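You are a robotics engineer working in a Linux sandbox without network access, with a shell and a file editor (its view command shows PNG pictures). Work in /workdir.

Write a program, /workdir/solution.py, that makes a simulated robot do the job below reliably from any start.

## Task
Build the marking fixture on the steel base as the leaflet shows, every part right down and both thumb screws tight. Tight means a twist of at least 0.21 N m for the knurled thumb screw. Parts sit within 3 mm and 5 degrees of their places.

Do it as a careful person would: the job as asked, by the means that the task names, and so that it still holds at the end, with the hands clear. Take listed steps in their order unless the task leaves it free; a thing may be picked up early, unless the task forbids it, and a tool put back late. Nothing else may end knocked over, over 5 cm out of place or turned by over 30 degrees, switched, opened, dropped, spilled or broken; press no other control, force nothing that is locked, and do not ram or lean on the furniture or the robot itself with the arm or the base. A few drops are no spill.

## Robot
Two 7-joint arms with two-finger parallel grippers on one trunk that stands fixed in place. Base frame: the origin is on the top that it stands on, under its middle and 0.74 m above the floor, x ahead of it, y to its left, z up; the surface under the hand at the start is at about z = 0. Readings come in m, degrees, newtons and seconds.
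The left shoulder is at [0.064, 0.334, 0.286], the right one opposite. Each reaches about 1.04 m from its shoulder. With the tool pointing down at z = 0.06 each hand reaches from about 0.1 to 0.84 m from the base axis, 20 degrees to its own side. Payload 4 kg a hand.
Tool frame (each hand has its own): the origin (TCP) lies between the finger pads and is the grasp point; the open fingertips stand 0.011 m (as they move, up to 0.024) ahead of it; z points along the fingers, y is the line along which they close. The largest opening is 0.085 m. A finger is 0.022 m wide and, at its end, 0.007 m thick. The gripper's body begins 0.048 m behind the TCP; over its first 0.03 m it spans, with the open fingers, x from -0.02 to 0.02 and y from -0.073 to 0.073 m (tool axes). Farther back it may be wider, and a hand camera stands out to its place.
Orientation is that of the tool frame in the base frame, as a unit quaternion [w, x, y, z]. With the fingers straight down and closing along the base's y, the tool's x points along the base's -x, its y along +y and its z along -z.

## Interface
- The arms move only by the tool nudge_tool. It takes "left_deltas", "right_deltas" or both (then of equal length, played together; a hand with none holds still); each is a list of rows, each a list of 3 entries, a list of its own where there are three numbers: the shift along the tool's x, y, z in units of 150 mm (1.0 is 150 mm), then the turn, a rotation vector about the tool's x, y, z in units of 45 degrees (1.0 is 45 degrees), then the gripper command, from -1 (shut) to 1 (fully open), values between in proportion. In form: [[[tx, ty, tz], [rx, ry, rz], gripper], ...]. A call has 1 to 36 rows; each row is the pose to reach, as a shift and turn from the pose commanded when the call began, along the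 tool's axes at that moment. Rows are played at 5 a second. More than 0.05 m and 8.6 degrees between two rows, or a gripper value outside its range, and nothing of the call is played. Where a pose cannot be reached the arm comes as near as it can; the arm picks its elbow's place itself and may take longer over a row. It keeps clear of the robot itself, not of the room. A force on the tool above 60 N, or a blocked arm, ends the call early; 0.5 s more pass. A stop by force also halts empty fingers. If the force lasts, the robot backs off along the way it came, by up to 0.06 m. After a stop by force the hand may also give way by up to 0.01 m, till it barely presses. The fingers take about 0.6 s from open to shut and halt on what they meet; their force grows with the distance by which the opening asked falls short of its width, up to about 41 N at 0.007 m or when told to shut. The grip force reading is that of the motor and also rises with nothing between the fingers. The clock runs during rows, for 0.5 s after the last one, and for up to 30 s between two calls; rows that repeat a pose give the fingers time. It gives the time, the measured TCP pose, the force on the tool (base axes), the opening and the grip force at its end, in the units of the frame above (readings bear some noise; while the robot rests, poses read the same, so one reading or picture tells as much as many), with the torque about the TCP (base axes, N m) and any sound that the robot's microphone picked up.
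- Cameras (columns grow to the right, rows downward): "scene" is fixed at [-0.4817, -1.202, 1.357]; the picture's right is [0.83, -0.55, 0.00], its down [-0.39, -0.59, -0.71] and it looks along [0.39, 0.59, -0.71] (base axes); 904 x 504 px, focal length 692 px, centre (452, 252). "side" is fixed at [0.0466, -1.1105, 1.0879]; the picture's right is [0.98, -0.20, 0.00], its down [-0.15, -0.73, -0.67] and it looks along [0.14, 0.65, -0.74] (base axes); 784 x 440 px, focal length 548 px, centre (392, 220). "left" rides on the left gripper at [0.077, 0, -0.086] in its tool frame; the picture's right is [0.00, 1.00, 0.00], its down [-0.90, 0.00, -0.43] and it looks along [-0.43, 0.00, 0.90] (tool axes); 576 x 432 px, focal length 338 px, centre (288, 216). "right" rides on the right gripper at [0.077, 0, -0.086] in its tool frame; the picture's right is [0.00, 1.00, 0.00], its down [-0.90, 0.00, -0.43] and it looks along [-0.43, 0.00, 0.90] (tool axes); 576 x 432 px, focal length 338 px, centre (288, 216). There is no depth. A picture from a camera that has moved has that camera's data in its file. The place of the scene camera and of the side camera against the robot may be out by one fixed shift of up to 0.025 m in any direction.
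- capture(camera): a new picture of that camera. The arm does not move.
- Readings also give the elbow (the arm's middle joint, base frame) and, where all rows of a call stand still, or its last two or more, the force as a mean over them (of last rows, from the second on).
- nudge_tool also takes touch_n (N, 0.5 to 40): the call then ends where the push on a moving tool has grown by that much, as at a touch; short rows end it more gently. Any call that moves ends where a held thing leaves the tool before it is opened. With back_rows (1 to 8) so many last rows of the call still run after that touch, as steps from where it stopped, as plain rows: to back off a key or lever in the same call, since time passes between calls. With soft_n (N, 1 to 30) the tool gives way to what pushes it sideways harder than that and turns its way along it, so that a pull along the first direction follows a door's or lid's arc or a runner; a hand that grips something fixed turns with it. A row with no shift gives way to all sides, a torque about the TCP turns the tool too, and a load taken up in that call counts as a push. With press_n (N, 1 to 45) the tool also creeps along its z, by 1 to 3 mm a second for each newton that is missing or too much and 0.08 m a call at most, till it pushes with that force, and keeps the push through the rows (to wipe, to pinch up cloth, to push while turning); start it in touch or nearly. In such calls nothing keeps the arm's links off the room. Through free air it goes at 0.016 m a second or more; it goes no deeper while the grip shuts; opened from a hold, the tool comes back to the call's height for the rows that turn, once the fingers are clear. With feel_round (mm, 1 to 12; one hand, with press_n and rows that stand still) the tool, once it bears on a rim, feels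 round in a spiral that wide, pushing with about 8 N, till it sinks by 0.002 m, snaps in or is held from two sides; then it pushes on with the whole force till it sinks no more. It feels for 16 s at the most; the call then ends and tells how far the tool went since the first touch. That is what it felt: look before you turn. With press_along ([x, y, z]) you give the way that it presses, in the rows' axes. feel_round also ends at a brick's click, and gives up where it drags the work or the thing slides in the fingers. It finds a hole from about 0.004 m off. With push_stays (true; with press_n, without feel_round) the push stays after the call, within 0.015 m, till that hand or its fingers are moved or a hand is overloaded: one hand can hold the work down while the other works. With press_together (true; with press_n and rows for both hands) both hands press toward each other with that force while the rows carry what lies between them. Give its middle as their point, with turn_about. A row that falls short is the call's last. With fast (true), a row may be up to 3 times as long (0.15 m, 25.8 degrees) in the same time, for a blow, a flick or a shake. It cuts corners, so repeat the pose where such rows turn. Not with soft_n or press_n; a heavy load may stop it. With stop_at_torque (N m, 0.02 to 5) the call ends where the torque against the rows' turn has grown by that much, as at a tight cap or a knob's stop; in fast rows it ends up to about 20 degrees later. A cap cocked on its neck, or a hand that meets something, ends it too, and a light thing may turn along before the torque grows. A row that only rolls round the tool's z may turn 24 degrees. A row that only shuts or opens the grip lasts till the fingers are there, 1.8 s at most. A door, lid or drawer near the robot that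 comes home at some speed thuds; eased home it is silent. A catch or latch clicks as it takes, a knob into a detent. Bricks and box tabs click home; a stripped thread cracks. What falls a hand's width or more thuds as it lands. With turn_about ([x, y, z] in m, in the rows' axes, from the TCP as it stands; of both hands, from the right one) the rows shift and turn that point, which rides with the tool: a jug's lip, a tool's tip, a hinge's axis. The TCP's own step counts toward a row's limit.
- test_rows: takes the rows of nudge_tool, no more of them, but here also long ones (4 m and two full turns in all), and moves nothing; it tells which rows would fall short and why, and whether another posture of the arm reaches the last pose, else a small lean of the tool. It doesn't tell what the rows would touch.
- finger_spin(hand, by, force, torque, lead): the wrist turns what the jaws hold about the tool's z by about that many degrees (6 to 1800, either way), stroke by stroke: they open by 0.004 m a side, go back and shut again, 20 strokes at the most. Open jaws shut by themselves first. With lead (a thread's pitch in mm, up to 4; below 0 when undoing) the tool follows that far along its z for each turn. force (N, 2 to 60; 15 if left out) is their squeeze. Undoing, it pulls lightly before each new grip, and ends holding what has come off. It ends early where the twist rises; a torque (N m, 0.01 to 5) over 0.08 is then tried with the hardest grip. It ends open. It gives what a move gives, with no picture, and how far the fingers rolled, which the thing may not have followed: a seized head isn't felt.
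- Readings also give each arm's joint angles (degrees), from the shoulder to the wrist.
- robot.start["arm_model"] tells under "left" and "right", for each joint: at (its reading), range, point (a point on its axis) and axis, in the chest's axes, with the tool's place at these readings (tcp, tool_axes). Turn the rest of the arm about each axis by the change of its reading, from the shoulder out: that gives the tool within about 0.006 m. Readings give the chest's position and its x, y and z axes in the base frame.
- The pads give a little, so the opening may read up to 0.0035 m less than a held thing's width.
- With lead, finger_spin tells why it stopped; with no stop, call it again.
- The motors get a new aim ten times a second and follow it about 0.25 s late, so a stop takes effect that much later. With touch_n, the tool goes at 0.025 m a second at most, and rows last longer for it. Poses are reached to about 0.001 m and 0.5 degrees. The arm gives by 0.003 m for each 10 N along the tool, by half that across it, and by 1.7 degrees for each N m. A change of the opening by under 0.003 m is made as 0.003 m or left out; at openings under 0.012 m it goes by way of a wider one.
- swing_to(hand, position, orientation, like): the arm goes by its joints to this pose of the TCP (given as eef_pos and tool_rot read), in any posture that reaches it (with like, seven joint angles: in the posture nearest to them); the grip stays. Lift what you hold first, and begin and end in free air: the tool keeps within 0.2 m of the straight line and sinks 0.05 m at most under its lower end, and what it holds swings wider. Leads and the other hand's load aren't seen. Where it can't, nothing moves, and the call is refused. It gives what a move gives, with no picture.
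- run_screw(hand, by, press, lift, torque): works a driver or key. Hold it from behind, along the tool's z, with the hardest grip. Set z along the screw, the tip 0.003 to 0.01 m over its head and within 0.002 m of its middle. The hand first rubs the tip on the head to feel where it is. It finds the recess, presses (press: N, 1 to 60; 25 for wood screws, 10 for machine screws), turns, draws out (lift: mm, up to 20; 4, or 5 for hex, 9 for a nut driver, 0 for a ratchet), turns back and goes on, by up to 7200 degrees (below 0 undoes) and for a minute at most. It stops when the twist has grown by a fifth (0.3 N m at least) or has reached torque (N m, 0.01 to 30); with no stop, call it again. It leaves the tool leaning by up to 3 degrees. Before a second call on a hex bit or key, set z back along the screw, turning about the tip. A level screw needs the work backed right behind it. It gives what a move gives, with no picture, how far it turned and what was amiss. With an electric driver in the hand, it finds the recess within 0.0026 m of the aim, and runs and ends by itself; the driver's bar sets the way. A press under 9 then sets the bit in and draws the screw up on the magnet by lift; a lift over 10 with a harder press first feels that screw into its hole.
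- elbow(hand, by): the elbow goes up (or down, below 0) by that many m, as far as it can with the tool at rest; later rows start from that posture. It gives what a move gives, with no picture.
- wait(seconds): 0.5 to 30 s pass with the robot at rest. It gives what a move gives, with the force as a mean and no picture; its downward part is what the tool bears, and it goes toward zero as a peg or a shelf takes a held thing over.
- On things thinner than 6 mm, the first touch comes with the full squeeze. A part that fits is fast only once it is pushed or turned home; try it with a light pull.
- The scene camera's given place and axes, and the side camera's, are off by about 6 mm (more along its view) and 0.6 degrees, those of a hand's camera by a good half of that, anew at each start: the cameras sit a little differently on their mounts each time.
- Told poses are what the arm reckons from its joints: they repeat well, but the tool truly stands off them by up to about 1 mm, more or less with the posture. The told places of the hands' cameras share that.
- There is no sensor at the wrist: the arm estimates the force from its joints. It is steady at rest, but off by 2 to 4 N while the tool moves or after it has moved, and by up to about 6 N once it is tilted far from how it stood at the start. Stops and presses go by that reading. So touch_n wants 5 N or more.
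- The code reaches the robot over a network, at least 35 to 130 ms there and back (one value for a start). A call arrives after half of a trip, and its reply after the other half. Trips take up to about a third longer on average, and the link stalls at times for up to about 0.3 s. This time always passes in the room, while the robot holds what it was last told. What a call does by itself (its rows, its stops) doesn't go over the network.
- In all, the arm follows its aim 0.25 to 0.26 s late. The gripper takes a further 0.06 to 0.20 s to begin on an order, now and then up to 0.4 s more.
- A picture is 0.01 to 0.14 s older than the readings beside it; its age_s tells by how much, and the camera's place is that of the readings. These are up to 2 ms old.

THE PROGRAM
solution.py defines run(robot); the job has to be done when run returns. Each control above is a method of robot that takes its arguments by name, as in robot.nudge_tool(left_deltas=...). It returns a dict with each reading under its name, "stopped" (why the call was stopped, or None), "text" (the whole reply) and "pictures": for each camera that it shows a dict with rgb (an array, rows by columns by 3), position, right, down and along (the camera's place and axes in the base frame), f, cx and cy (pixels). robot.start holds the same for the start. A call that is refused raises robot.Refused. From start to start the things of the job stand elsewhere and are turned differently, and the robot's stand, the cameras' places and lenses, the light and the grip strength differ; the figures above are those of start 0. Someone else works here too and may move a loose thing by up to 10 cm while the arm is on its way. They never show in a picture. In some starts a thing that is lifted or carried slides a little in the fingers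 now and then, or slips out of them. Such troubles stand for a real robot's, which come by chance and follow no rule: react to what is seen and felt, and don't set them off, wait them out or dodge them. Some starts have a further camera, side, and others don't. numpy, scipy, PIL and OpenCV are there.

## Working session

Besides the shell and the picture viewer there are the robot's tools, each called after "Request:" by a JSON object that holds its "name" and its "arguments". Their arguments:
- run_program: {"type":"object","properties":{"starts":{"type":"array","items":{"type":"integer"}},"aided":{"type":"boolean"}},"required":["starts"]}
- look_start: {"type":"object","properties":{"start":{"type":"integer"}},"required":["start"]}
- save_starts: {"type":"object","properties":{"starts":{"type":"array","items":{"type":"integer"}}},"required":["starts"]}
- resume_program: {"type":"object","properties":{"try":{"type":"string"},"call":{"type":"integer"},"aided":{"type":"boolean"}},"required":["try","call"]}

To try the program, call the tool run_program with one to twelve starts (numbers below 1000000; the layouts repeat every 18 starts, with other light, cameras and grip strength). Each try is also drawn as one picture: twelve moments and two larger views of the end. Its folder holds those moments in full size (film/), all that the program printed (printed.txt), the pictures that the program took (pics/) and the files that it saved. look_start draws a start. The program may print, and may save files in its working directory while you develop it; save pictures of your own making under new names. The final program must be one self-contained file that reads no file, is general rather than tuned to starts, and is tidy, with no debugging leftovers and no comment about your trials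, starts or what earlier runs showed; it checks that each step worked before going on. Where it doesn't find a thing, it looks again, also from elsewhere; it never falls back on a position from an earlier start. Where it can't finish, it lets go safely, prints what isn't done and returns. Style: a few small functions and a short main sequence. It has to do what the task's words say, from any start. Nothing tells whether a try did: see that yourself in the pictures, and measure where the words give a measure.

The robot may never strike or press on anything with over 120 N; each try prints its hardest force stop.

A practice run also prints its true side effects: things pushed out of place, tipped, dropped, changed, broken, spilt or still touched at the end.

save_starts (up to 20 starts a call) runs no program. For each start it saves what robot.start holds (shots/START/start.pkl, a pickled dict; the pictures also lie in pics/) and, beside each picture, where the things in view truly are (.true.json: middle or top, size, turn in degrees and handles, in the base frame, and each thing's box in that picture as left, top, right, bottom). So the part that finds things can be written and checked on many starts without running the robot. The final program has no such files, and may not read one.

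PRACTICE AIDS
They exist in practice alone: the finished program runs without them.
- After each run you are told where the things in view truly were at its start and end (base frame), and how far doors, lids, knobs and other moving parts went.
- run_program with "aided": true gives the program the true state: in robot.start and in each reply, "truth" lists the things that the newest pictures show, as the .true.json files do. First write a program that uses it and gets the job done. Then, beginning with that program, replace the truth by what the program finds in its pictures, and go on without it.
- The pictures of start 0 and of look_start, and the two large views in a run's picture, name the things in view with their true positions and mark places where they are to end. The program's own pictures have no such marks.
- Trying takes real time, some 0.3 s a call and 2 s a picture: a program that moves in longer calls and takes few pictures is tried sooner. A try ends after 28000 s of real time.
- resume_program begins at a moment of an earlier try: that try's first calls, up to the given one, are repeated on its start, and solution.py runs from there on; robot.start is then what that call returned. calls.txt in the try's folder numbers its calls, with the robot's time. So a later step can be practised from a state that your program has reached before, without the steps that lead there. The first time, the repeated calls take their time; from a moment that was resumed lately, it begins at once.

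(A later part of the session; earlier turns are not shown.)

```bash
cd /workdir && cat src/a_geometry.py src/b_arm.py
```

```text
"""Builds the marking fixture on the steel base, in the order of the leaflet.

The hand cameras find every thing by matching its known shape. Each part is taken with a grip that
leaves the hand room both where it lies and where it goes, felt into its place, and checked there.
Lengths are in metres (shapes in millimetres), angles in degrees, poses are 4 x 4 matrices.
"""
import collections
import functools
import itertools
from dataclasses import dataclass, field

import cv2
import numpy as np
from scipy.sparse.csgraph import dijkstra
from scipy.spatial.transform import Rotation

MM = 0.001
UP = np.array([0.0, 0.0, 1.0])
CHANCE = np.random.default_rng(0)
BOX_LINES = np.array([[np.roll((0, a, b), k), np.roll((1, 0, 0), k)] for k in range(3) for a in (1, -1) for b in (1, -1)])
RIM_LINES = np.array([[(np.cos(a), np.sin(a), z), (-0.13 * np.sin(a), 0.13 * np.cos(a), 0)]
                      for a in np.arange(24) * np.pi / 12 for z in (1, -1)])


class Trouble(Exception):
    """A step did not work."""


class Lost(Trouble):
    """A thing is nowhere to be seen."""


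# ---------------------------------------------------------------- poses and solids

def pose(place=(0, 0, 0), rotvec=(0, 0, 0)):
    frame = np.eye(4)
    frame[:3, :3] = Rotation.from_rotvec(rotvec, degrees=True).as_matrix()
    frame[:3, 3] = place
    return frame


def shift(x=0.0, y=0.0, z=0.0):
    return pose((x, y, z))


def turn(x=0.0, y=0.0, z=0.0):
    return pose(rotvec=(x, y, z))


def rotvec(frame):
    return Rotation.from_matrix(frame[..., :3, :3]).as_rotvec(degrees=True)


def apply(frame, points):
    return points @ np.swapaxes(frame[..., :3, :3], -1, -2) + frame[..., None, :3, 3]


def inverse(frame):
    return np.linalg.inv(frame)


def length(vectors):
    return np.linalg.norm(vectors, axis=-1)


def unit(vectors):
    return vectors / (length(vectors)[..., None] + 1e-12)


def tilt(frame):
    return np.degrees(np.arccos(np.clip(frame[2, 2], -1, 1)))


def turned_about(point, rotation):
    """The motion that turns a thing about this point."""
    return pose(point, rotation) @ pose(-np.asarray(point))


@dataclass
class Solid:
    """A union of boxes and cylinders: their frames, their half sizes and which of them are round."""
    frames: np.ndarray = field(default_factory=lambda: np.zeros((0, 4, 4)))
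    halves: np.ndarray = field(default_factory=lambda: np.zeros((0, 3)))
    round: np.ndarray = field(default_factory=lambda: np.zeros(0, bool))

    def __add__(self, other):
        return Solid(*(np.concatenate(pair) for pair in zip(vars(self).values(), vars(other).values())))

    def at(self, frame):
        return Solid(frame @ self.frames, self.halves, self.round)

    def grown(self, by):
        return Solid(self.frames, self.halves + by, self.round)

    def near(self, point, reach):
        """The pieces of the solid that may lie within reach of the point."""
        kept = length(self.frames[:, :3, 3] - point) - length(self.halves) < reach
        return Solid(self.frames[kept], self.halves[kept], self.round[kept])

    def middle(self):
        return np.average(self.frames[:, :3, 3], 0, self.halves.prod(1))

    def distance(self, points):
        """How far each point lies outside the solid (below 0: inside)."""
        nearest = np.full(points.shape[:-1], np.inf)
        for frame, half, is_round in zip(self.frames, self.halves, self.round):
            x, y, z = np.moveaxis(abs((points - frame[:3, 3]) @ frame[:3, :3]), -1, 0)
            over = np.array([np.hypot(x, y) - half[0], z - half[2]] if is_round else
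                            [x - half[0], y - half[1], z - half[2]])
            outside = np.sqrt((np.maximum(over, 0) ** 2).sum(0))
            nearest = np.minimum(nearest, outside + np.minimum(over.max(0), 0))
        return nearest

    def hides(self, eye, points, grow=-0.3 * MM):
        """Whether the solid stands between the eye and each point."""
        back, half = inverse(self.frames), self.halves[..., None] + grow
        start = apply(back, eye[None]).swapaxes(1, 2)
        way = back[:, :3, :3] @ (points - eye).T + 1e-12
        near, far = -start / way - half / abs(way), -start / way + half / abs(way)
        start, way, radius = start[self.round, :2], way[self.round, :2], half[self.round, 0]
        a, b = (way ** 2).sum(1), (way * start).sum(1)
        square = b * b - a * ((start ** 2).sum(1) - radius ** 2)
        root = np.sign(square) * np.sqrt(abs(square))
        near[self.round, :2], far[self.round, :2] = ((-b - root) / a)[:, None], ((-b + root) / a)[:, None]
        return (np.maximum(near.max(1), 0) < np.minimum(far.min(1), 1)).any(0)

    def lines(self, eye):
        """The solid's edges and outlines as seen from the eye: their middles, and the ways from there to their ends."""
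        lines = []
        for frame, half, is_round in zip(self.frames, self.halves, self.round):
            unit_lines = BOX_LINES
            if is_round:
                x, y, _ = (eye - frame[:3, 3]) @ frame[:3, :3]
                sides = np.arctan2(y, x) + np.arccos(min(1, half[0] / np.hypot(x, y))) * np.array([1, -1])
                unit_lines = np.vstack([RIM_LINES, [[(np.cos(a), np.sin(a), 0), UP] for a in sides]])
            unit_lines = unit_lines[(unit_lines[:, 0, half == 0] >= 0).all(1)]
            lines.append(unit_lines * half @ frame[:3, :3].T + [frame[:3, 3], (0, 0, 0)])
        return np.concatenate(lines).swapaxes(0, 1)

    def edges(self, eye=np.ones(3)):
        """Points along these lines, and the way that the line runs at each."""
        middles, ways = self.lines(eye)
        counts = np.minimum(np.ceil(length(ways) / (1.5 * MM)), 14).astype(int)
        which = np.repeat(np.arange(len(counts)), counts)
        shares = 1 - (2 * (np.cumsum(counts)[which] - np.arange(len(which))) - 1) / counts[which]
        return middles[which] + 0.9 * shares[:, None] * ways[which], unit(ways[which])

    def lowest(self):
        """The height of the solid's lowest point."""
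        x, y, z = (abs(self.frames[:, 2, :3]) * self.halves).T
        return (self.frames[:, 2, 3] - z - np.where(self.round, np.hypot(x, y), x + y)).min()


def box(x, y, z, is_round=False):
    """A box between these (low, high) limits, in millimetres."""
    low, high = np.array([x, y, z], float).T * MM
    return Solid(pose((low + high) / 2)[None], (high - low)[None] / 2, np.array([is_round]))


def rod(radius, low, high, x=0, y=0):
    """An upright cylinder, in millimetres."""
    return box((x - radius, x + radius), (y - radius, y + radius), (low, high), True)


def union(solids):
    return sum(solids, Solid())


# ---------------------------------------------------------------- the robot

OPEN = 0.085
DOWN = turn(y=180)
PARKED = np.array([0.0, -30, 0, 55, 0, 95, 0])
CAMERA = pose((0.077, 0, -0.0865), (-20.0, -20.0, 88.37))
MAST = (rod(57, 0, 50) + rod(40, 50, 85) + box((-120, 78), (-31, 31), (82, 108))
        + rod(20, 0, 800).at(pose((0, 0, 0.09), (0, -16, 0))))
ARM_FEET = union(rod(47, 0, 300, 60, y) + box((-5, 60), (y - 30, y + 30), (0, 130)) for y in (330, -330))


def fingertip(opening):
    """How far the fingertips stand ahead of the TCP at this opening."""
    return np.sqrt(0.0572 ** 2 - (opening / 2 - 0.005) ** 2) - 0.033


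@functools.cache
def hand_balls(opening):
    """The hand as balls in the tool frame: rows of x, y, z and radius."""
    side, tip = opening / 2 / MM, fingertip(opening) / MM
    finger = [(x, side + y, tip - z, 0) for x in (-11, -5.5, 0, 5.5, 11)
              for y, z in ((0, 0), (3.5, 0), (7, 0), (0, 7), (13, 7), (0, 14), (13, 14), (0, 22), (14, 22))]
    knuckle, joint = np.array([0, 58, -62 - 0.3 * side, 12]), np.array([0, side + 21, tip - 47, 12])
    links = [*np.linspace(joint, knuckle, 4), (0, side + 8, tip - 32, 7), (0, side + 7, tip - 47, 11),
             (0, side / 2 + 10, tip - 65, 12), (0, 12, -62, 13), (0, 32, -80, 13)]
    finger += [np.add(ball, (x, 0, 0, 0)) for ball in links for x in (-7, 7)]
    half = finger + [(62, 28, -160, 22), (-42, 6, -100, 17), (-42, 6, -115, 17)]
    body = [(82, 0, -102, 22), (55, 0, -118, 12), (62, 0, -160, 22)] + [(0, 0, -z, 41) for z in range(125, 260, 25)]
    return np.vstack([half, np.multiply(half, (1, -1, 1, 1)), body]) * MM


def clearance(balls, frames, solid):
    """The least gap between the solid and these balls, for each frame that they are put in."""
    return (solid.distance(apply(frames, balls[:, :3])) - balls[:, 3]).min(-1)


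class Arm:
    """One arm: its kinematics, its readings and its commands."""

    def __init__(self, robot, side):
        model, chest = robot.start["arm_model"][side], np.array(robot.start["chest position"])
        self.robot, self.side, self.sign, self.opening = robot, side, 1 if side == "left" else -1, OPEN
        self.known_angles, self.limits = np.array(model["at"]), np.array(model["range"])
        self.pivots, self.axes = np.array(model["point"]) + chest, unit(np.array(model["axis"]))
        self.known_tool = pose(model["tcp"] + chest, rotvec(np.array(model["tool_axes"]).T))
        self.mount_error, self.bench_tint, self.dead_ends = np.zeros(6), np.array([-0.265, -0.16, 4.9]), np.zeros((0, 7))
        self.read(robot.start)

    def read(self, reply):
        w, *xyz = reply[self.side + "_tool_rot"]
        self.tool = pose(reply[self.side + "_eef_pos"], Rotation.from_quat([*xyz, w]).as_rotvec(degrees=True))
        self.angles = np.array(reply[self.side + "_joint angles"])
        self.force = np.array(reply[self.side + "_contact_force"])
        self.width = reply[self.side + "_width"]
        return reply

    def chain(self, angles):
        """For rows of joint angles: the tool's poses, and each joint's place and axis."""
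        frames, pivots, axes = np.tile(np.eye(4), (len(angles), 1, 1)), [], []
        for pivot, axis, change in zip(self.pivots, self.axes, (angles - self.known_angles).T):
            pivots.append(frames[:, :3, :3] @ pivot + frames[:, :3, 3])
            axes.append(frames[:, :3, :3] @ axis)
            step = np.tile(np.eye(4), (len(angles), 1, 1))
            step[:, :3, :3] = Rotation.from_rotvec(change[:, None] * axis, degrees=True).as_matrix()
            step[:, :3, 3] = pivot - step[:, :3, :3] @ pivot
            frames = frames @ step
        return frames @ self.known_tool, np.stack(pivots, 1), np.stack(axes, 1)

    def solve(self, goals, angles, rounds=25):
        """Joint angles near the given ones that reach the goals, and whether they do within the limits."""
        for _ in range(rounds):
            tools, pivots, axes = self.chain(angles)
            miss = np.hstack([goals[:, :3, 3] - tools[:, :3, 3], 0.3 * np.radians(rotvec(goals @ inverse(tools)))])
            slope = np.concatenate([np.cross(axes, tools[:, None, :3, 3] - pivots), 0.3 * axes], 2)
            normal = slope.swapaxes(1, 2) @ slope + 1e-4 * np.eye(6)
            step = np.degrees(slope @ np.linalg.solve(normal, miss[..., None]))[..., 0]
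            angles = angles + step / np.maximum(1, abs(step).max(1, keepdims=True) / 25)
        return angles, length(miss) < MM

    def slack(self, angles):
        return np.minimum(angles - self.limits[:, 0], self.limits[:, 1] - angles).min(-1)

    def shun(self, angles):
        """Remembers a posture that turned out to be of no use."""
        self.dead_ends = np.vstack([self.dead_ends, angles])

    def postures(self, goals):
        """Several postures for each goal: which goal each is for, and its joint angles."""
        upright = self.chain(np.zeros((1, 7)))[2][0, :, 2]
        wrists = (goals @ shift(z=-0.31))[:, :3, 3] - self.pivots[0]
        seeds = [((heading - swivel) * upright[0], 25, swivel * upright[2], 100, 0, 55, 0)
                 for heading in np.degrees(np.arctan2(wrists[:, 1], wrists[:, 0])) for swivel in (-70, -35, 0, 35, 70)]
        which = np.repeat(np.arange(len(goals)), 5)
        angles, reached = self.solve(goals[which], np.reshape(seeds, (-1, 7)))
        angles = (angles + 180) % 360 - 180
        x, y, _ = self.chain(angles)[1][:, 3].T
        behind_mast = (x < -0.12) & (self.sign * y < 0.15)
        good = reached & (self.slack(angles) > 3) & ~behind_mast
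        return which[good], angles[good]

    def links(self, angles):
        """The upper arm and forearm as balls (middles, radii) for rows of joint angles, and the tool's poses."""
        tools, pivots, _ = self.chain(angles)
        runs = [np.linspace(pivots[:, a], pivots[:, b], n, axis=1) for a, b, n in ((1, 3, 8), (3, 5, 7), (5, 6, 4))]
        return np.concatenate(runs, 1), np.repeat([0.06, 0.05, 0.045], [8, 7, 4]), tools

    def balls(self):
        """The arm and its hand as they stand, as balls."""
        (middles,), radii, _ = self.links(self.angles[None])
        hand = hand_balls(self.width)
        return np.vstack([np.c_[middles, radii], np.c_[apply(self.tool, hand[:, :3]), hand[:, 3]]])

    def solid(self, angles):
        """The arm in this posture, as something to keep clear of."""
        (middles,), radii, (tool,) = self.links(angles[None])
        hand = box((-60, 102), (-78, 78), (-180, 25)).at(tool)
        return hand + union(rod(r, -r, r).at(pose(middle)) for middle, r in zip(middles, radii / MM))

    def gaps(self, angles, room, balls):
        """For rows of joint angles: the gap of the links and that of the hand, to the room and to the arm itself."""
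        middles, radii, tools = self.links(angles)
        hand = apply(tools, balls[:, :3])
        links = (room.distance(middles) - radii).min(1)
        wrist = (ARM_FEET.distance(middles[:, 9:]) - radii[9:]).min(1)
        own = (length(hand[:, ::3, None] - middles[:, None, :8]) - radii[:8] - balls[::3, None, 3]).min((1, 2))
        return np.minimum.reduce([links, wrist, own]), ((room + ARM_FEET).distance(hand) - balls[:, 3]).min(1)

    def play(self, goals, **options):
        """Plays these tool poses as rows."""
        steps = inverse(self.tool) @ np.array(goals)
        grip = float(np.clip(2 * self.opening / OPEN - 1, -1, 1))
        rows = [[(step[:3, 3] / 0.15).tolist(), (rotvec(step) / 45).tolist(), grip] for step in steps]
        try:
            return self.read(self.robot.nudge_tool(**{self.side + "_deltas": rows}, **options))
        except self.robot.Refused as refusal:
            raise Trouble(str(refusal))

    def line(self, goal, stride=0.03, **options):
        """Moves the tool straight to the goal."""
        step = inverse(self.tool) @ goal
        count = int(min(36, 1 + max(length(step[:3, 3]) / stride, length(rotvec(step)) / 7)))
        shares = np.arange(1, count + 1) / count
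        return self.play([self.tool @ pose(step[:3, 3] * s, rotvec(step) * s) for s in shares], **options)

    def grip(self, opening):
        self.opening = opening
        self.play([self.tool] * 3)

    def trace(self, angles):
        """Takes the tool by rows along the curve that it would follow to this posture, and tells whether it got there."""
        tools = self.chain(np.linspace(self.angles, angles, 400))[0]
        steps = inverse(tools[:-1]) @ tools[1:]
        progress = np.cumsum(np.maximum(length(steps[:, :3, 3]) / 0.03, length(rotvec(steps)) / 6)).astype(int)
        goals = tools[[*np.nonzero(np.diff(progress))[0] + 1, -1]]
        for first in range(0, len(goals), 12):
            self.play(goals[first:first + 12])
            if length((self.tool - goals[first:first + 12][-1])[:3, 3]) > 0.01:
                return False
        return True

    def swing(self, angles, may_split=True):
        """Goes by the joints to this posture, by halves or by rows if need be, and tells whether it got there."""
        goal = self.chain(angles[None])[0][0]
        *xyz, w = Rotation.from_matrix(goal[:3, :3]).as_quat().tolist()
        try:
            reply = self.read(self.robot.swing_to(hand=self.side, position=goal[:3, 3].tolist(),
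                                                  orientation=[w, *xyz], like=angles.tolist()))
        except self.robot.Refused:
            print("   REFUSED", may_split, self.angles.round(), angles.round())  # DEV
            halves = ((self.angles + angles) / 2, angles)
            return all(self.swing(half, False) for half in halves) if may_split else self.trace(angles)
        if abs(self.angles - angles).max() > 30: print("   POSTURE", self.angles.round(), angles.round())  # DEV
        if reply["stopped"]:
            raise Trouble(reply["stopped"])
        return True


def route(arm, start, goal, room, balls):
    """Postures that take the arm from one posture to another with room to spare, or None."""
    def gaps(angles):
        return np.minimum(*arm.gaps(angles, room, balls))

    @functools.cache
    def is_clear(first, last):
        count = 2 + int(abs(stops[last] - stops[first]).max() / 3)
        return gaps(np.linspace(stops[first], stops[last], count)).min() > wanted

    ends = np.array([start, goal])
    wanted = min(0.02, gaps(ends).min() - 3 * MM)
    raised = [arm.solve(shift(z=height) @ arm.chain(ends)[0], ends)[0] for height in (0.07, 0.18)]
    spread = np.linspace(0.2, 1.5, 150)[:, None] * (25, 15, 25, 15, 25, 20, 30) * CHANCE.normal(size=(150, 7))
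    upright = [ends * (1, share, 1, 1, 1, 1, 1) for share in (0.6, 0.3, 0)] + [ends * (1, 0, 1, 0, 1, 0, 1) + PARKED * (0, 0, 0, 1, 0, 1, 0)]
    stops = np.vstack([*raised, *upright, CHANCE.permutation(np.linspace(*raised[1], 150)) + spread])
    stops = np.vstack([ends, stops[(arm.slack(stops) > 4) & (gaps(stops) > wanted)]])
    costs = length(stops[:, None] - stops) + 20
    for _ in range(250):
        path, onward = [0], dijkstra(costs, indices=1, return_predecessors=True)[1]
        while onward[path[-1]] >= 0:
            path.append(onward[path[-1]])
        blocked = next((leg for leg in zip(path, path[1:]) if not is_clear(*leg)), None)
        if blocked is None:
            return stops[path[1:]] if path[1:] else None
        costs[blocked] = costs[blocked[::-1]] = np.inf
    return None


def travel(arm, postures, room, balls, least):
    """Takes the arm to the handiest one of these postures that it finds a way to, and tells whether it did."""
    if not len(postures):
        return False
    gaps = np.minimum(*arm.gaps(postures, room, balls))
    costs = length(postures - arm.angles) + 2 * abs(postures[:, 2]) + 4000 * np.maximum(0.05 - gaps, 0)
    for index in [i for i in np.argsort(costs) if gaps[i] > least][:4]:
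        path = route(arm, arm.angles, postures[index], room, balls)
        if path is not None and all(arm.swing(posture) for posture in path):
            return True
    if len(postures) == 1: print("   NOWAY", gaps, arm.angles.round(), postures.round())  # DEV
    return False


def aims(eye, target):
    """Tool poses that put the hand's camera at the eye, looking at the target."""
    along = unit(np.subtract(target, eye))
    lean = unit(np.cross(-UP, along)) * np.degrees(np.arccos(-along[2]))
    return np.array([pose(eye, lean) @ DOWN @ turn(z=roll) @ inverse(CAMERA) for roll in range(0, 360, 15)])
```

```bash
cd /workdir && cat src/c_things.py src/e_bench.py
```

```text
# ---------------------------------------------------------------- the things

# Colours as limits of log red/green, log blue/green and log brightness, each against the bench top.
STEEL = ((0.05, 0.0, -0.9), (0.37, 0.3, 3))
GREY = ((0.07, -0.03, -5), (0.42, 0.35, 3))
BRASS = ((0.0, -3, -1.5), (0.6, -0.36, 3))
WOOD = ((0.18, -0.38, -0.8), (0.62, -0.04, 1))
ORANGE = ((0.62, -3, -2), (3, -0.4, 2))
BLUE = ((-3, 0.3, -2), (-0.2, 3, 2))
SPINS = tuple(turn(z=angle) for angle in range(0, 360, 15))
HALF_TURNS = SPINS[::12]


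@dataclass(eq=False)
class Kind:
    """A kind of thing. Its shape has its foot at the origin and z up, as it sits in the fixture."""
    name: str
    count: int
    colour: tuple
    solid: Solid
    coloured: Solid = None                            # the piece of it that has the colour
    mirrors: bool = False                             # only its upper side shows the colour
    marks: Solid = field(default_factory=Solid)       # holes and other lines on its faces
    levels: tuple = ()                                # heights (mm) at which a large thing's foot is looked for
    twins: tuple = SPINS[:1]                          # turns that its outline hardly tells apart
    turns: tuple = SPINS                              # turns that make no difference
    holds: tuple = ()                                 # ways to grip it: see sides and ends
    resting: tuple = ()                               # tilts in which it can be set down on the bench
    rest: Solid = field(default_factory=Solid)        # what it stands on at first

    def __post_init__(self):
        self.coloured = self.coloured or self.solid
        self.is_round, self.size = self.solid.round.all(), self.solid.halves.max()


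@dataclass(eq=False)
class Thing:
    kind: Kind
    frame: np.ndarray
    rating: float = 1.0
    mounted: bool = False

    def solid(self):
        return self.kind.solid.at(self.frame)

    def middle(self):
        return self.solid().middle()


def rims(radius, height, places):
    return union(rod(radius, height, height, x, y) for x, y in places)


def sides(width, low, high, *headings):
    """Holds across a part: the width between the fingers, the stretch of its axis that they may cover, and its turn."""
    return tuple((width, low, high, turn(z=heading)) for heading in headings)


def ends(height):
    """The hold from end to end of a round part, for one that lies too near something to be held across."""
    return ((height, -8, 9, shift(z=height / 2 * MM) @ turn(x=90)),)


def slab(width, length_, low, high, x=0, y=0):
    return box((x - width / 2, x + width / 2), (y - length_ / 2, y + length_ / 2), (low, high))


SCREW_HOLES, DOWEL_HOLES, POST_HOLES = ([(x, y), (x, -y)] for x, y in ((-28, 135), (-42, 108), (45, 120)))
SPIGOT_HOLES, PIN_HOLES = [(-28, y) for y in (70, 0, -70)], [(-8, y) for y in (41, -29, -99)]
BASE_MARKS = rims(4.1, 18, SCREW_HOLES) + rims(6.2, 18, DOWEL_HOLES) + union(slab(14.4, 14.4, 18, 18, *at) for at in POST_HOLES)
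PLATE_MARKS = rims(4.2, 10, SCREW_HOLES) + rims(6.2, 10, DOWEL_HOLES) + rims(8, 10, SPIGOT_HOLES) + rims(5, 10, PIN_HOLES)
CARD = slab(2, 420, 0, 297).at(pose((-0.096, 0, 0.002), (0, 27, 0)))
BOLTS = union(rod(6, 18, 21, x, y) for x in (60, -60) for y in (160, -160))
PLATE_REST = slab(66, 12, -12, 0, y=100) + slab(66, 12, -12, 0, y=-100) + slab(12, 200, -12, -8)
SHIELD_REST = slab(56, 170, -6, 0) + slab(56, 17, 0, 13, y=76) + slab(56, 17, 0, 13, y=-76)

BASE = Kind("steel base", 1, STEEL, slab(140, 340, 0, 18), marks=BASE_MARKS, levels=(0,))
LEAFLET = Kind("leaflet", 1, STEEL, CARD + slab(193, 420, 0, 2), slab(16, 420, 0, 15, x=-88), levels=(0,), twins=HALF_TURNS,
               rest=slab(160, 410, 0, 40, x=15))
SCREW_BLOCK = Kind("screw block", 1, WOOD, slab(110, 210, 0, 16), levels=(0,))
SPIGOT_BLOCK = Kind("spigot block", 1, WOOD, slab(115, 230, 0, 16), levels=(0,))
PLATE = Kind("nest plate", 1, BLUE, slab(58, 300, 0, 10), marks=PLATE_MARKS.at(shift(x=28 * MM)), levels=(12, 0, 24),
             twins=HALF_TURNS, turns=SPINS[:1], holds=sides(58, 0, 10, 90, 270), rest=PLATE_REST)
SHIELD = Kind("beam shield", 1, ORANGE, slab(4, 232, 0, 85), levels=(6,), holds=sides(4, 55, 85, 90), rest=SHIELD_REST,
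              turns=HALF_TURNS + tuple(pose((0, 0, 0.085), (180, 0, 0)) @ half for half in HALF_TURNS))
POST = Kind("grooved post", 2, GREY, slab(14, 14, 0, 15) + slab(24, 20, 15, 85), mirrors=True,
            marks=slab(8.8, 10.8, 85, 85, x=7.6) + slab(0, 4.6, 27, 78, x=12),
            twins=SPINS[::6] + tuple(turn(x=180) @ spin for spin in SPINS[::6]), turns=SPINS[:1],
            holds=sides(20, 20, 85, 0, 180) + sides(24, 20, 85, 90, 270), resting=(0, 90))
SPIGOT = Kind("spigot", 3, STEEL, rod(7.8, 0, 10) + rod(24, 10, 20.5) + rod(22.5, 20.5, 22), mirrors=True,
              marks=rims(4, 22, [(0, 0)]), holds=sides(48, 10, 21, 0), resting=(0, 70, 90))
SCREW = Kind("thumb screw", 2, GREY, rod(3, 0, 16) + rod(7.7, 16, 29.5) + rod(13.6, 29.5, 40.3), resting=(90,),
             holds=sides(28, 29, 40, 0) + ends(40))
PIN = Kind("brass pin", 3, BRASS, rod(4.8, 0, 10) + rod(6.5, 10, 37) + rod(5.5, 37, 38), resting=(0, 90),
           holds=sides(13, 10, 37, 0) + ends(38), twins=(turn(), turn(x=180)))
DOWEL = Kind("dowel", 2, STEEL, rod(4.5, 0, 30) + rod(6, 1.5, 28.5), mirrors=True, holds=sides(12, 2, 29, 0) + ends(30), resting=(0,),
             turns=SPINS + tuple(pose((0, 0, 0.03), (180, 0, 0)) @ spin for spin in SPINS))
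LARGE, SMALL = (LEAFLET, SHIELD, PLATE, SPIGOT_BLOCK, SCREW_BLOCK), (POST, SPIGOT, SCREW, PIN, DOWEL)
REGIONS = {LEAFLET: ((0.3, 0), (0.12, 0.15)), SCREW_BLOCK: ((0.08, -0.3), (0.42, 0.3))}


@dataclass
class Step:
    """A part's place on the base: where (mm), its foot's height there, how deep it goes in, and its heading."""
    kind: Kind
    place: tuple
    foot: float
    depth: float
    heading: float = 0

    def seat(self, base):
        return base @ pose(np.array([*self.place, self.foot]) * MM, (0, 0, self.heading))


STEPS = ([Step(DOWEL, at, 3, 15) for at in DOWEL_HOLES] + [Step(PLATE, (-28, 0), 18, 15)]
         + [Step(SCREW, at, 18, 10) for at in SCREW_HOLES] + [Step(SPIGOT, at, 18, 10) for at in SPIGOT_HOLES]
         + [Step(PIN, at, 18, 10) for at in PIN_HOLES]
         + [Step(POST, POST_HOLES[0], 3, 15, -90), Step(POST, POST_HOLES[1], 3, 15, 90), Step(SHIELD, (45, 0), 30, 58)])


# ---------------------------------------------------------------- the bench

LOFT = 0.115
SURE = 0.55
WALLS = box((505, 700), (-1500, 800), (0, 1500)) + box((-900, 700), (600, 800), (0, 1500))
TOP = box((-900, 900), (-1500, 1500), (-200, 0))
GROUND = box((-340, 500), (-595, 595), (-1, 0))
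CLUTTER = TOP.at(shift(z=0.095))
SIGHTS = ((0.3, 0.42), (0.05, 0.47), (-0.17, 0.45), (0.05, 0.27), (-0.13, 0.13), (0.15, 0.12))


def is_at(thing, expected):
    return expected is not None and thing.kind is expected.kind and length(thing.middle() - expected.middle()) < 0.03


class Bench:
    """What is known of the things on the bench, and the looking that keeps it up to date."""

    def __init__(self, robot):
        self.robot, self.arms, self.things, self.rests = robot, [Arm(robot, "left"), Arm(robot, "right")], [], {}
        self.middle, self.bases, self.leads = np.array([0.17, -0.17, 0]), {}, []
        self.leaflet_zone = box((380, 900), (-500, 500), (0, 280))

    def other(self, arm):
        return self.arms[arm is self.arms[0]]

    def as_reckoned(self, arm, frame):
        """This pose as that arm reckons it, going by where it saw the base."""
        return self.bases[arm] @ inverse(self.things[0].frame) @ frame

    def loose(self, kind, least=-np.inf):
        return [thing for thing in self.things if thing.kind is kind and not thing.mounted and thing.rating >= least]

    def unmounted(self, kind):
        return kind.count - sum(thing.mounted for thing in self.things if thing.kind is kind)

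    def missing(self, kind):
        return self.unmounted(kind) - len(self.loose(kind, SURE))

    def scene(self, *but):
        """All that may hide a thing."""
        things = [thing.solid() for thing in self.things if thing not in but and (thing.rating >= SURE or not thing.kind.holds)]
        return union([MAST, ARM_FEET, WALLS.at(pose(self.middle)), *self.rests.values(), *things])

    def room(self, *but):
        """All that an arm may run into, but for the bench top and the other arm."""
        things = [thing.solid() for thing in self.things if thing not in but]
        unseen = Solid() if self.loose(LEAFLET) else self.leaflet_zone
        return union([MAST, WALLS.at(pose(self.middle)), unseen, *self.rests.values(), *things])

    def airspace(self, arm, other_angles):
        """All that this arm has to keep clear of on its way, with the other one in that posture."""
        return self.room() + CLUTTER + self.other(arm).solid(other_angles)

    def go(self, arm, postures, load=None, least=4 * MM):
        """Takes the arm to one of these postures, high over the bench, and tells whether it found a way."""
        balls = load.balls() if load else hand_balls(arm.width)
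        return travel(arm, postures, self.airspace(arm, self.other(arm).angles), balls, least)

    def park(self, arm):
        if abs(arm.angles - PARKED).max() > 15 and not self.go(arm, PARKED[None]):
            raise Trouble(f"the {arm.side} arm cannot get out of the way")

    def view(self, arm):
        arm.read(self.robot.wait(seconds=0.5))
        picture = self.robot.capture(camera=arm.side)["pictures"][arm.side]
        return View(picture, arm, np.vstack([each.balls() for each in self.arms]))

    def look(self, arm, target, distance, lean, count, rolls=slice(None)):
        """Up to so many views of the target, from different sides."""
        self.park(self.other(arm))
        if arm.opening < OPEN:
            arm.grip(OPEN)
        headings = CHANCE.uniform(0, 360) + 137.5 * np.arange(12)
        ways = [(turn(z=heading) @ turn(y=lean * share))[:3, 2] for share in (1, 0.4) for heading in headings]
        spots = target + 0.04 * np.array(ways) * (1, 1, 0)
        scene, views, taken = self.scene(*[t for t in self.things if length(t.middle() - target) < 0.02]), [], []
        for way in sorted(ways, key=lambda way: round(3 * scene.hides(target + distance * way, spots).mean())):
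            if len(views) < count and all(length(way - other) > np.radians(0.8 * lean) for other in taken):
                if self.go(arm, arm.postures(aims(target + distance * way, target)[rolls])[1], least=0.012):
                    views.append(self.view(arm))
                    taken.append(way)
        return views

    def overview(self, stray=0.0):
        """Views of the whole bench; with stray, from nearer by and aimed up to so far off the usual sights."""
        views = []
        for arm, sight in itertools.product(self.arms, SIGHTS):
            x, y = sight + CHANCE.uniform(-stray, stray, 2)
            views += self.look(arm, self.middle + (x, y * arm.sign, 0), 0.44 - stray, 15 + 100 * stray, 1)
        return views

    def close_up(self, thing, count=3):
        """Near views of the thing from several sides."""
        views, middle = [], thing.middle()
        arms = sorted(self.arms, key=lambda arm: arm.sign * (self.middle[1] - middle[1]))
        for distance, arm in itertools.product((0.22, 0.3, 0.4), arms):
            if len(views) < 2:
                views += self.look(arm, middle, distance + 0.8 * thing.kind.size, 28, count)
        return views

    def search(self, kind, views, expected=None):
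        """Doubts the things of this kind that the views do not show where they were, and looks for those that are missing."""
        for thing in self.loose(kind):
            if (kind.holds or thing.rating < 0.65) and witnesses(thing, views, self.scene(thing), 0.6):
                thing.rating = confirm(thing, views, self.scene(thing))
        if views and self.missing(kind):
            offset, reach = REGIONS.get(kind, ((0.08, 0), (0.415, 0.59)))
            scene = self.scene(*[thing for thing in self.loose(kind) if thing.rating < SURE])
            found = find(kind, self.missing(kind), views, scene, self.middle[:2] + offset, reach)
            for thing in found:
                thing.rating += 0.08 * is_at(thing, expected)
            self.leads += [thing for thing in found if thing.rating < SURE]
            found = [thing for thing in found if thing.rating >= SURE]
            known = [old for old in self.loose(kind) if all(length(old.middle() - new.middle()) > 0.015 for new in found)]
            self.things = [thing for thing in self.things if thing not in self.loose(kind)]
            self.things += sorted(known + found, key=lambda thing: -thing.rating)[:self.unmounted(kind)]

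    def update(self, views, expected=None):
        """Brings all that is known up to date with these views; a thing that was expected needs less proof."""
        for kind in LARGE:
            self.search(kind, views, expected)
            if self.loose(kind):
                self.rests.setdefault(kind, kind.rest.at(self.loose(kind)[0].frame))
        fixture = [thing for thing in self.things if thing.mounted and thing.kind in (BASE, PLATE)]
        known = [thing.solid() for thing in self.things if thing not in fixture and (thing.mounted or thing.kind is LEAFLET)]
        known += [MAST, ARM_FEET, BOLTS.at(fixture[0].frame), *(thing.kind.marks.at(thing.frame) for thing in fixture)]
        for view in views:
            view.discount(GROUND.at(pose(self.middle)), union(known), union(thing.solid() for thing in fixture))
        for kind in SMALL:
            self.search(kind, views, expected)
            for view in views:
                view.ignore(union(thing.solid() for thing in self.loose(kind, SURE)))

    def examine(self, thing):
        """Forgets a thing that is thought to be there, looks at its place from near by, and gives what is really there."""
        views = self.close_up(thing)
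        self.things = [other for other in self.things if other is not thing]
        self.update(views, thing)
        self.leads = [lead for lead in self.leads if not is_at(lead, thing)]
        return [other for other in self.loose(thing.kind, SURE) if is_at(other, thing)]

    def follow_leads(self, kind):
        """Looks at the likeliest places of the missing things of this kind."""
        for _ in range(4):
            leads = [thing for thing in self.loose(kind) if thing.rating < SURE]
            leads += sorted([lead for lead in self.leads if lead.kind is kind], key=lambda lead: -lead.rating)
            if leads and self.missing(kind):
                self.examine(leads[0])

    def locate(self, kind, choice):
        """A loose part of this kind, just seen from near by; one that lies on the base comes first."""
        for rounds in range(8):
            self.follow_leads(kind)
            if self.missing(kind) and (rounds == 0 or not self.loose(kind, SURE)):
                self.update(self.overview(min(0.03 * rounds, 0.1)))
                self.follow_leads(kind)
            parts = sorted(self.loose(kind, SURE), key=lambda part: (self.things[0].solid().distance(part.middle()) > 0.04, part.middle()[1]))
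            for part in self.examine(parts[choice % len(parts)]) if parts else []:
                return part
        raise Lost(f"no {kind.name} is to be seen")

    def find_base(self):
        """Finds the steel base from above, and with it the walls."""
        views = []
        for arm in self.arms:
            arm.line(shift(z=max(0, 0.34 - arm.tool[2, 3])) @ arm.tool)
        for arm in 2 * self.arms:
            views += [view for y in (-0.1, 0.05) for view in self.look(arm, np.array([0.27, y, 0]), 0.46, 12, 1)]
            found = find(BASE, 1, views, self.scene(), (0.28, 0), (0.2, 0.3))
            if found and found[0].rating > 0.4:
                return found[0]
        raise Trouble("the steel base is not to be seen")

    def calibrate(self, arm, base):
        """Finds how the arm's camera is mounted, and where the base is by that arm's reckoning."""
        views = [view for first in range(0, 24, 6) for view in self.look(arm, self.middle, 0.3, 20, 1, slice(first, first + 3))]
        seen = Thing(BASE, shift(z=-base.frame[2, 3]) @ base.frame)
        for reach in (12 * MM, 4 * MM):
            support = fit(seen, views, self.scene(base), (20, 20, 0.2, 0.1, 0.1, 5), reach=reach, calibrate=arm)
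        self.bases[arm] = base.frame = seen.frame
        return len(views) > 2 and support > 0.6

    def survey(self):
        """Finds the base, sets up the cameras on it, and finds all else."""
        base = self.find_base()
        self.middle = base.middle() * (1, 1, 0)
        self.leaflet_zone = box((200, 500), (-380, 380), (0, 280)).at(pose(self.middle))
        base.rating, base.mounted, self.things = 1, True, [base]
        views = self.overview()
        self.search(LEAFLET, views)
        for arm in self.arms:
            if not any(self.calibrate(arm, base) for _ in range(3)):
                raise Trouble(f"the {arm.side} camera gives no clear view of the base")
        self.things, self.leads = [base], []
        self.update(views)
        for kind in LARGE:
            self.follow_leads(kind)
```

```bash
cd /workdir && cat src/f_grips.py
```

```text
# ---------------------------------------------------------------- choosing a grip

SPARE, BACK = 0.012, 0.07
PITCHES = (0, 5, 10, 15, 22, 30, 45, 60, 75, 90, 120, 135, 150, 180)
DEPTHS = (-5, -3, -1.3, 1, 4, 6.5, 9, 14)


@dataclass(eq=False)
class Grip:
    """A way to hold a part: its width between the fingers, its pose in the tool's frame, and how slight the hold is."""
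    kind: Kind
    width: float
    held: np.ndarray
    cost: float = 0.0

    def tool(self, frame):
        return frame @ inverse(self.held)

    def balls(self):
        """The shut hand and the part in it."""
        outline = self.kind.solid.edges()[0]
        return np.vstack([hand_balls(self.width), np.pad(apply(self.held, outline[::3]), ((0, 0), (0, 1)))])


@dataclass(eq=False)
class Access:
    """How an arm gets at a part: the part's pose, and the postures over it with the open and with the loaded hand."""
    cost: float
    frame: np.ndarray
    empty: np.ndarray
    loaded: np.ndarray


@dataclass(eq=False)
class Move:
    cost: float = np.inf
    arm: Arm = None
    grip: Grip = None
    pick: Access = None
    place: Access = None


@functools.cache
def grips(kind):
    """The ways to hold this kind."""
    found = {}
    for (width, low, high, axes), pitch, way, beyond in itertools.product(kind.holds, PITCHES, (1, -1), DEPTHS):
        faces, hand = np.arange(low + 0.5, high)[:, None] * MM * UP, hand_balls(width * MM)
        heights = range(low - 8 * (pitch > 90), high + 6 * (pitch < 90), 2 + (high - low) // 15)
        for height, aside in itertools.product(heights, (0, 14, -14) if kind is PLATE else (0,)):
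            tips = shift(z=height * MM) @ DOWN @ turn(y=way * pitch) @ shift(z=beyond * MM)
            x, _, z = apply(inverse(tips), faces).T / MM
            contact = np.clip(np.min([11 - abs(x), -z, 37 + z], 0) / 3, 0, 1).sum()
            tool = axes @ shift(x=aside * MM) @ tips @ shift(z=-fingertip(width * MM))
            if contact > 3.5 and clearance(hand[hand[:, 3] > 0], tool, kind.solid) > 0:
                cost = 8 / contact + abs(beyond - 7) / 200 + abs(aside) / 25 + tilt(axes) / 90
                found[tuple((tool / MM).round().flat)] = Grip(kind, width * MM, inverse(tool), cost)
    return list(found.values())


def lofted(tools, balls):
    """These tool poses, raised till the balls are above all that stands loose on the bench."""
    raised = tools.copy()
    raised[..., 2, 3] += np.maximum(LOFT - (apply(tools, balls[:, :3])[..., 2] - balls[:, 3]).min(-1), 0)
    return raised


@functools.cache
def hand_room(opening):
    """The hand's balls, grown the more the farther they lie from the fingers."""
    balls = hand_balls(opening)
    return balls + np.outer(0.05 * np.maximum(-balls[:, 2], 0) + 0.008 * (balls[:, 3] > 0.015), (0, 0, 0, 1))


def crowding(gaps, ample):
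    return np.maximum(1 - gaps / ample, 0) ** 2


def lean_costs(grip, frames):
    """For each pose of the part: how far the hand leans, and how near it comes to the bench."""
    heights, balls = grip.tool(frames)[:, 2], hand_room(grip.width)
    leans = np.degrees(np.arccos(np.clip(-heights[:, 2], -1, 1)))
    gaps = heights[:, 3] + (heights[:, :3] @ balls[:, :3].T - balls[:, 3]).min(1)
    return np.where((gaps > 1.2 * MM) & (leans < 80), leans / 200 + (leans / 100) ** 2 + crowding(gaps, 4 * MM) / 2, np.inf)


def hand_costs(grip, frames, room):
    """For each pose of the part: how far the hand leans, and how near it comes to other things there and on its way."""
    tools, shut, wide = grip.tool(frames), hand_room(grip.width), hand_room(grip.width + SPARE)
    leans, gaps = lean_costs(grip, frames), np.zeros(len(tools))
    fits = np.nonzero(leans < np.inf)[0]
    for balls in (shut[::7], shut, wide):
        fits = fits[clearance(balls, tools[fits], room) > 1.2 * MM]
    if len(fits):
        coming = [shift(z=up) @ tools[fits] @ shift(z=-back) for back, up in ((0.008, 0), (0.025, 0), (0.045, 0), (BACK, 0), (BACK, 0.03))]
        going = [shift(z=up) @ tools[fits] for up in (0.008, 0.03, 0.06, 0.1)]
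        gaps[fits] = np.minimum(clearance(wide, np.array(coming), room).min(0), clearance(shut, np.array(going), room).min(0))
    return np.where(gaps > 2 * MM, leans + crowding(gaps, 9 * MM), np.inf)


def access(arm, grip, frames, costs, room):
    """The arm's best way to get at the part in one of these poses, or None."""
    tried = np.argsort(costs + CHANCE.uniform(0, 0.05, len(costs)))[:min(30, np.isfinite(costs).sum())]
    which, angles = arm.postures(grip.tool(frames[tried]))
    if not len(which):
        return None
    frames, costs, wide = frames[tried[which]], costs[tried[which]], hand_balls(grip.width + SPARE)
    tools = grip.tool(frames)
    hovers = tools @ shift(z=-BACK)
    ends = [arm.solve(goals, angles, 8) for goals in (lofted(hovers, wide), lofted(tools, grip.balls()), hovers)]
    postures = [angles] + [posture for posture, _ in ends]
    link_gap, hand_gap = np.min([arm.gaps(posture, room + TOP, wide[wide[:, 3] > 0.015]) for posture in postures], 0)
    slack = np.min([arm.slack(posture) for posture in postures], 0)
    shunned = sum(crowding(length(posture[:, None] - arm.dead_ends), 150).sum(1) for posture in postures[:3])
    costs = (costs + crowding(link_gap, 0.05) + crowding(slack, 12) + (angles[:, 2] / 200) ** 2 + shunned / 2
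             + np.maximum(-arm.sign * tools[:, 1, 3], 0) + CHANCE.uniform(0, 0.05, len(which)))
    costs[(np.minimum(link_gap, hand_gap) < 0.012) | (slack < 3) | ~np.all([reached for _, reached in ends], 0)] = np.inf
    best = costs.argmin()
    return Access(costs[best], frames[best], ends[0][0][best], ends[1][0][best]) if costs[best] < np.inf else None


def likenesses(kind, frame):
    """All poses that are the same to the part as this one."""
    return (upturned(kind, frame) if 3 < tilt(frame) < 177 else frame) @ np.array(kind.turns)


def plan_move(bench, part, starts, goals, limit=np.inf):
    """The best way to take the part from one of these poses to one of those, if there is one that costs less than the limit."""
    room, best, tries = bench.room(part), Move(limit), collections.Counter()
    rooms = {arm: room + bench.other(arm).solid(PARKED) for arm in bench.arms}
    ends = [np.concatenate([likenesses(part.kind, frame) for frame in frames]) for frames in (starts, goals)]
    nearby = [(room + ARM_FEET.grown(0.011)).near(frames[0, :3, 3], 0.35) for frames in ends]
    least = {grip: grip.cost + sum(lean_costs(grip, frames).min() for frames in ends) for grip in grips(part.kind)}
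    for grip in sorted(least, key=least.get):
        bound, costs, slant = least[grip] + 0.2, [], tuple(grip.held[:3, :3].round(2).flat)
        for frames, things in zip(ends, nearby):
            if bound < best.cost and tries[slant] < 6:
                costs.append(hand_costs(grip, frames, things))
                bound += costs[-1].min() - lean_costs(grip, frames).min()
        if bound < best.cost and costs:
            tries[slant] += 1
            for arm in bench.arms:
                pick = access(arm, grip, ends[0], costs[0], rooms[arm])
                place = pick and access(arm, grip, ends[1], costs[1], rooms[arm])
                if place and grip.cost + pick.cost + place.cost < best.cost:
                    best = Move(grip.cost + pick.cost + place.cost, arm, grip, pick, place)
    return best if best.arm else Move()


def free_poses(bench, part):
    """Sets of poses in which the part can rest in the open to be taken again, the most upright first."""
    places = grid(bench.middle[:2] + (0.15, 0), (0.2, 0.48), 0.02)
    space = (bench.room(part) + ARM_FEET).distance(places + 5 * MM * UP)
    reach = np.minimum(*(length(places - arm.pivots[0] * (1, 1, 0)) for arm in bench.arms))
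    merits = np.minimum(space, 0.12) - 0.5 * np.maximum(abs(reach - 0.42) - 0.1, 0) - 0.05 * length(places - part.middle())
    as_it_lies = shift(*-part.middle()[:2], -part.solid().lowest()) @ part.frame
    stances = [leanings(part.kind, [lean], 45) for lean in part.kind.resting] + [[spin @ as_it_lies for spin in SPINS[::3]]]
    return [pose(places[merits.argmax()]) @ np.array(poses) for poses in stances]


def choose_move(bench, part, seat):
    """The move that takes the part to its seat or, where that is awkward, to a handier pose first; and which it is.

    A chain of moves counts as much as its worst move, and a little more for each further one."""
    best = direct = plan_move(bench, part, [part.frame], [seat])
    if direct.cost > 2.4 and part.kind in SMALL:
        least, worst, further, handy = direct.cost + (direct.grip.cost if direct.arm else 0), 0, 1, []
        for poses in free_poses(bench, part):
            onward = plan_move(bench, part, poses, handy or [seat], least - further)
            if onward.arm:
                worst = max(worst, onward.cost)
                for goals, more in (([onward.pick.frame], further), (poses, further + 1)):
                    aside = plan_move(bench, part, [part.frame], goals, least - more) if worst + more < least else Move()
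                    if aside.arm:
                        best, least = aside, max(aside.cost, worst) + more
                further, handy = further + 1, [*handy, *poses]
    return best, best is direct


def can_carry(bench, move):
    """Whether there is a way for the loaded hand; if not, the arm will shun the posture that it was to end in."""
    is_clear = route(move.arm, move.pick.loaded, move.place.loaded, bench.airspace(move.arm, PARKED), move.grip.balls()) is not None
    if not is_clear:
        print("  CANNOT CARRY", move.pick.loaded.round(), move.place.loaded.round())  # DEV
        move.arm.shun(move.place.loaded)
    return is_clear


def either_arm(bench, grip, frames, costs, room):
    """The best move of either arm that takes this grip on a thing in one of these poses, and leaves it there."""
    ways = {arm: access(arm, grip, frames, costs, room + bench.other(arm).solid(PARKED)) for arm in bench.arms}
    if not any(ways.values()):
        raise Trouble(f"there is no room for the hand at the {grip.kind.name}")
    return min((Move(way.cost, arm, grip, way) for arm, way in ways.items() if way), key=lambda move: move.cost)


def dragging_move(bench, part):
    """How to set the shut fingers on top of the part, and the shift that takes it into the open."""
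    room, outline = bench.room(part), part.solid().edges()[0]
    shifts = np.array(SPINS)[:, :3, 0] * 0.04
    gaps = (room + ARM_FEET).distance(outline + np.linspace(shifts / 8, shifts, 8)[..., None, :])
    space = (room + ARM_FEET).distance(part.middle() + shifts[:, None] + np.array([0.02, 0.06])[:, None] * UP).sum(1)
    out = shifts[(space + np.minimum(gaps, 0.03).mean((0, 2)) + 10 * np.minimum(gaps.min((0, 2)), 0)).argmax()]
    top = outline[outline[:, 2] > outline[:, 2].max() - MM].mean(0)
    tips = [turn(), shift(x=6 * MM)] + [turn(y=lean) @ shift(x=-10 * MM) for lean in (8, 20, 35, 50)]
    frames = np.array([pose(top) @ spin @ tip @ half for tip in tips for spin in SPINS for half in HALF_TURNS])
    grip = Grip(part.kind, 0, inverse(DOWN @ shift(z=-fingertip(0))))
    costs = hand_costs(grip, frames, room) + hand_costs(grip, pose(out) @ frames, room) + 30 * length(frames[:, :3, 3] - top)
    return either_arm(bench, grip, frames, costs, room), out


def passing_moves(bench, shield, seat):
    """For a shield that lies flat: how one hand lifts it by its long edges, and how the other takes it on to its seat; or None."""
    def way(arm, grip, frames):
        return access(arm, grip, frames, hand_costs(grip, frames, room), room)

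    room, pairs = bench.room(shield), []
    for giver, side, aside, beyond in itertools.product(bench.arms, (1, -1), (0.035, 0.01, 0.06, -0.015), (8, 3, 0.6)):
        taker, meeting = bench.other(giver), pose((0.3, 0, 0.3), (45 * giver.sign, 0, 0)) @ turn(z=90 * giver.sign)
        across = pose((-beyond * MM, -side * aside, OPEN / 2), (0, -90, 0)) @ turn(z=-90 * side)
        above = shift(y=side * (0.07 - aside), z=0.06) @ DOWN @ turn(z=90 * side)
        edges, faces = (Grip(SHIELD, width, shift(z=fingertip(width)) @ inverse(tips)) for width, tips in ((OPEN, across), (4 * MM, above)))
        ways = [way(giver, edges, likenesses(SHIELD, shield.frame)), way(giver, edges, meeting[None]),
                way(taker, faces, meeting[None]), way(taker, faces, likenesses(SHIELD, seat))]
        if all(ways):
            cost = sum(each.cost for each in ways) + 10 * abs(aside - 0.03) - beyond / 10
            pairs.append((Move(cost, giver, edges, *ways[:2]), Move(cost, taker, faces, *ways[2:])))
    return min(pairs, key=lambda pair: pair[0].cost, default=None)


def spinning_move(bench, screw):
    """How to hold the screw for spinning: from straight above or, beside an arm's foot, leaning a little away from that."""
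    away = min(((screw.frame[:3, 3] - arm.pivots[0]) * (1, 1, 0) for arm in bench.arms), key=length)
    is_cramped = length(away) < 0.17
    grip = Grip(SCREW, 0.028, inverse(shift(z=0.034) @ DOWN @ turn(y=-7 * is_cramped) @ shift(z=7 * MM - fingertip(0.028))))
    frames, room = likenesses(SCREW, screw.frame), bench.room(screw)
    costs = hand_costs(grip, frames, room) + is_cramped * 10 * (1 - grip.tool(frames)[:, :3, 0] @ unit(away))
    if costs.max() == np.inf:
        raise Trouble("there is no room to spin the screw")
    return either_arm(bench, grip, frames, costs, room)
```

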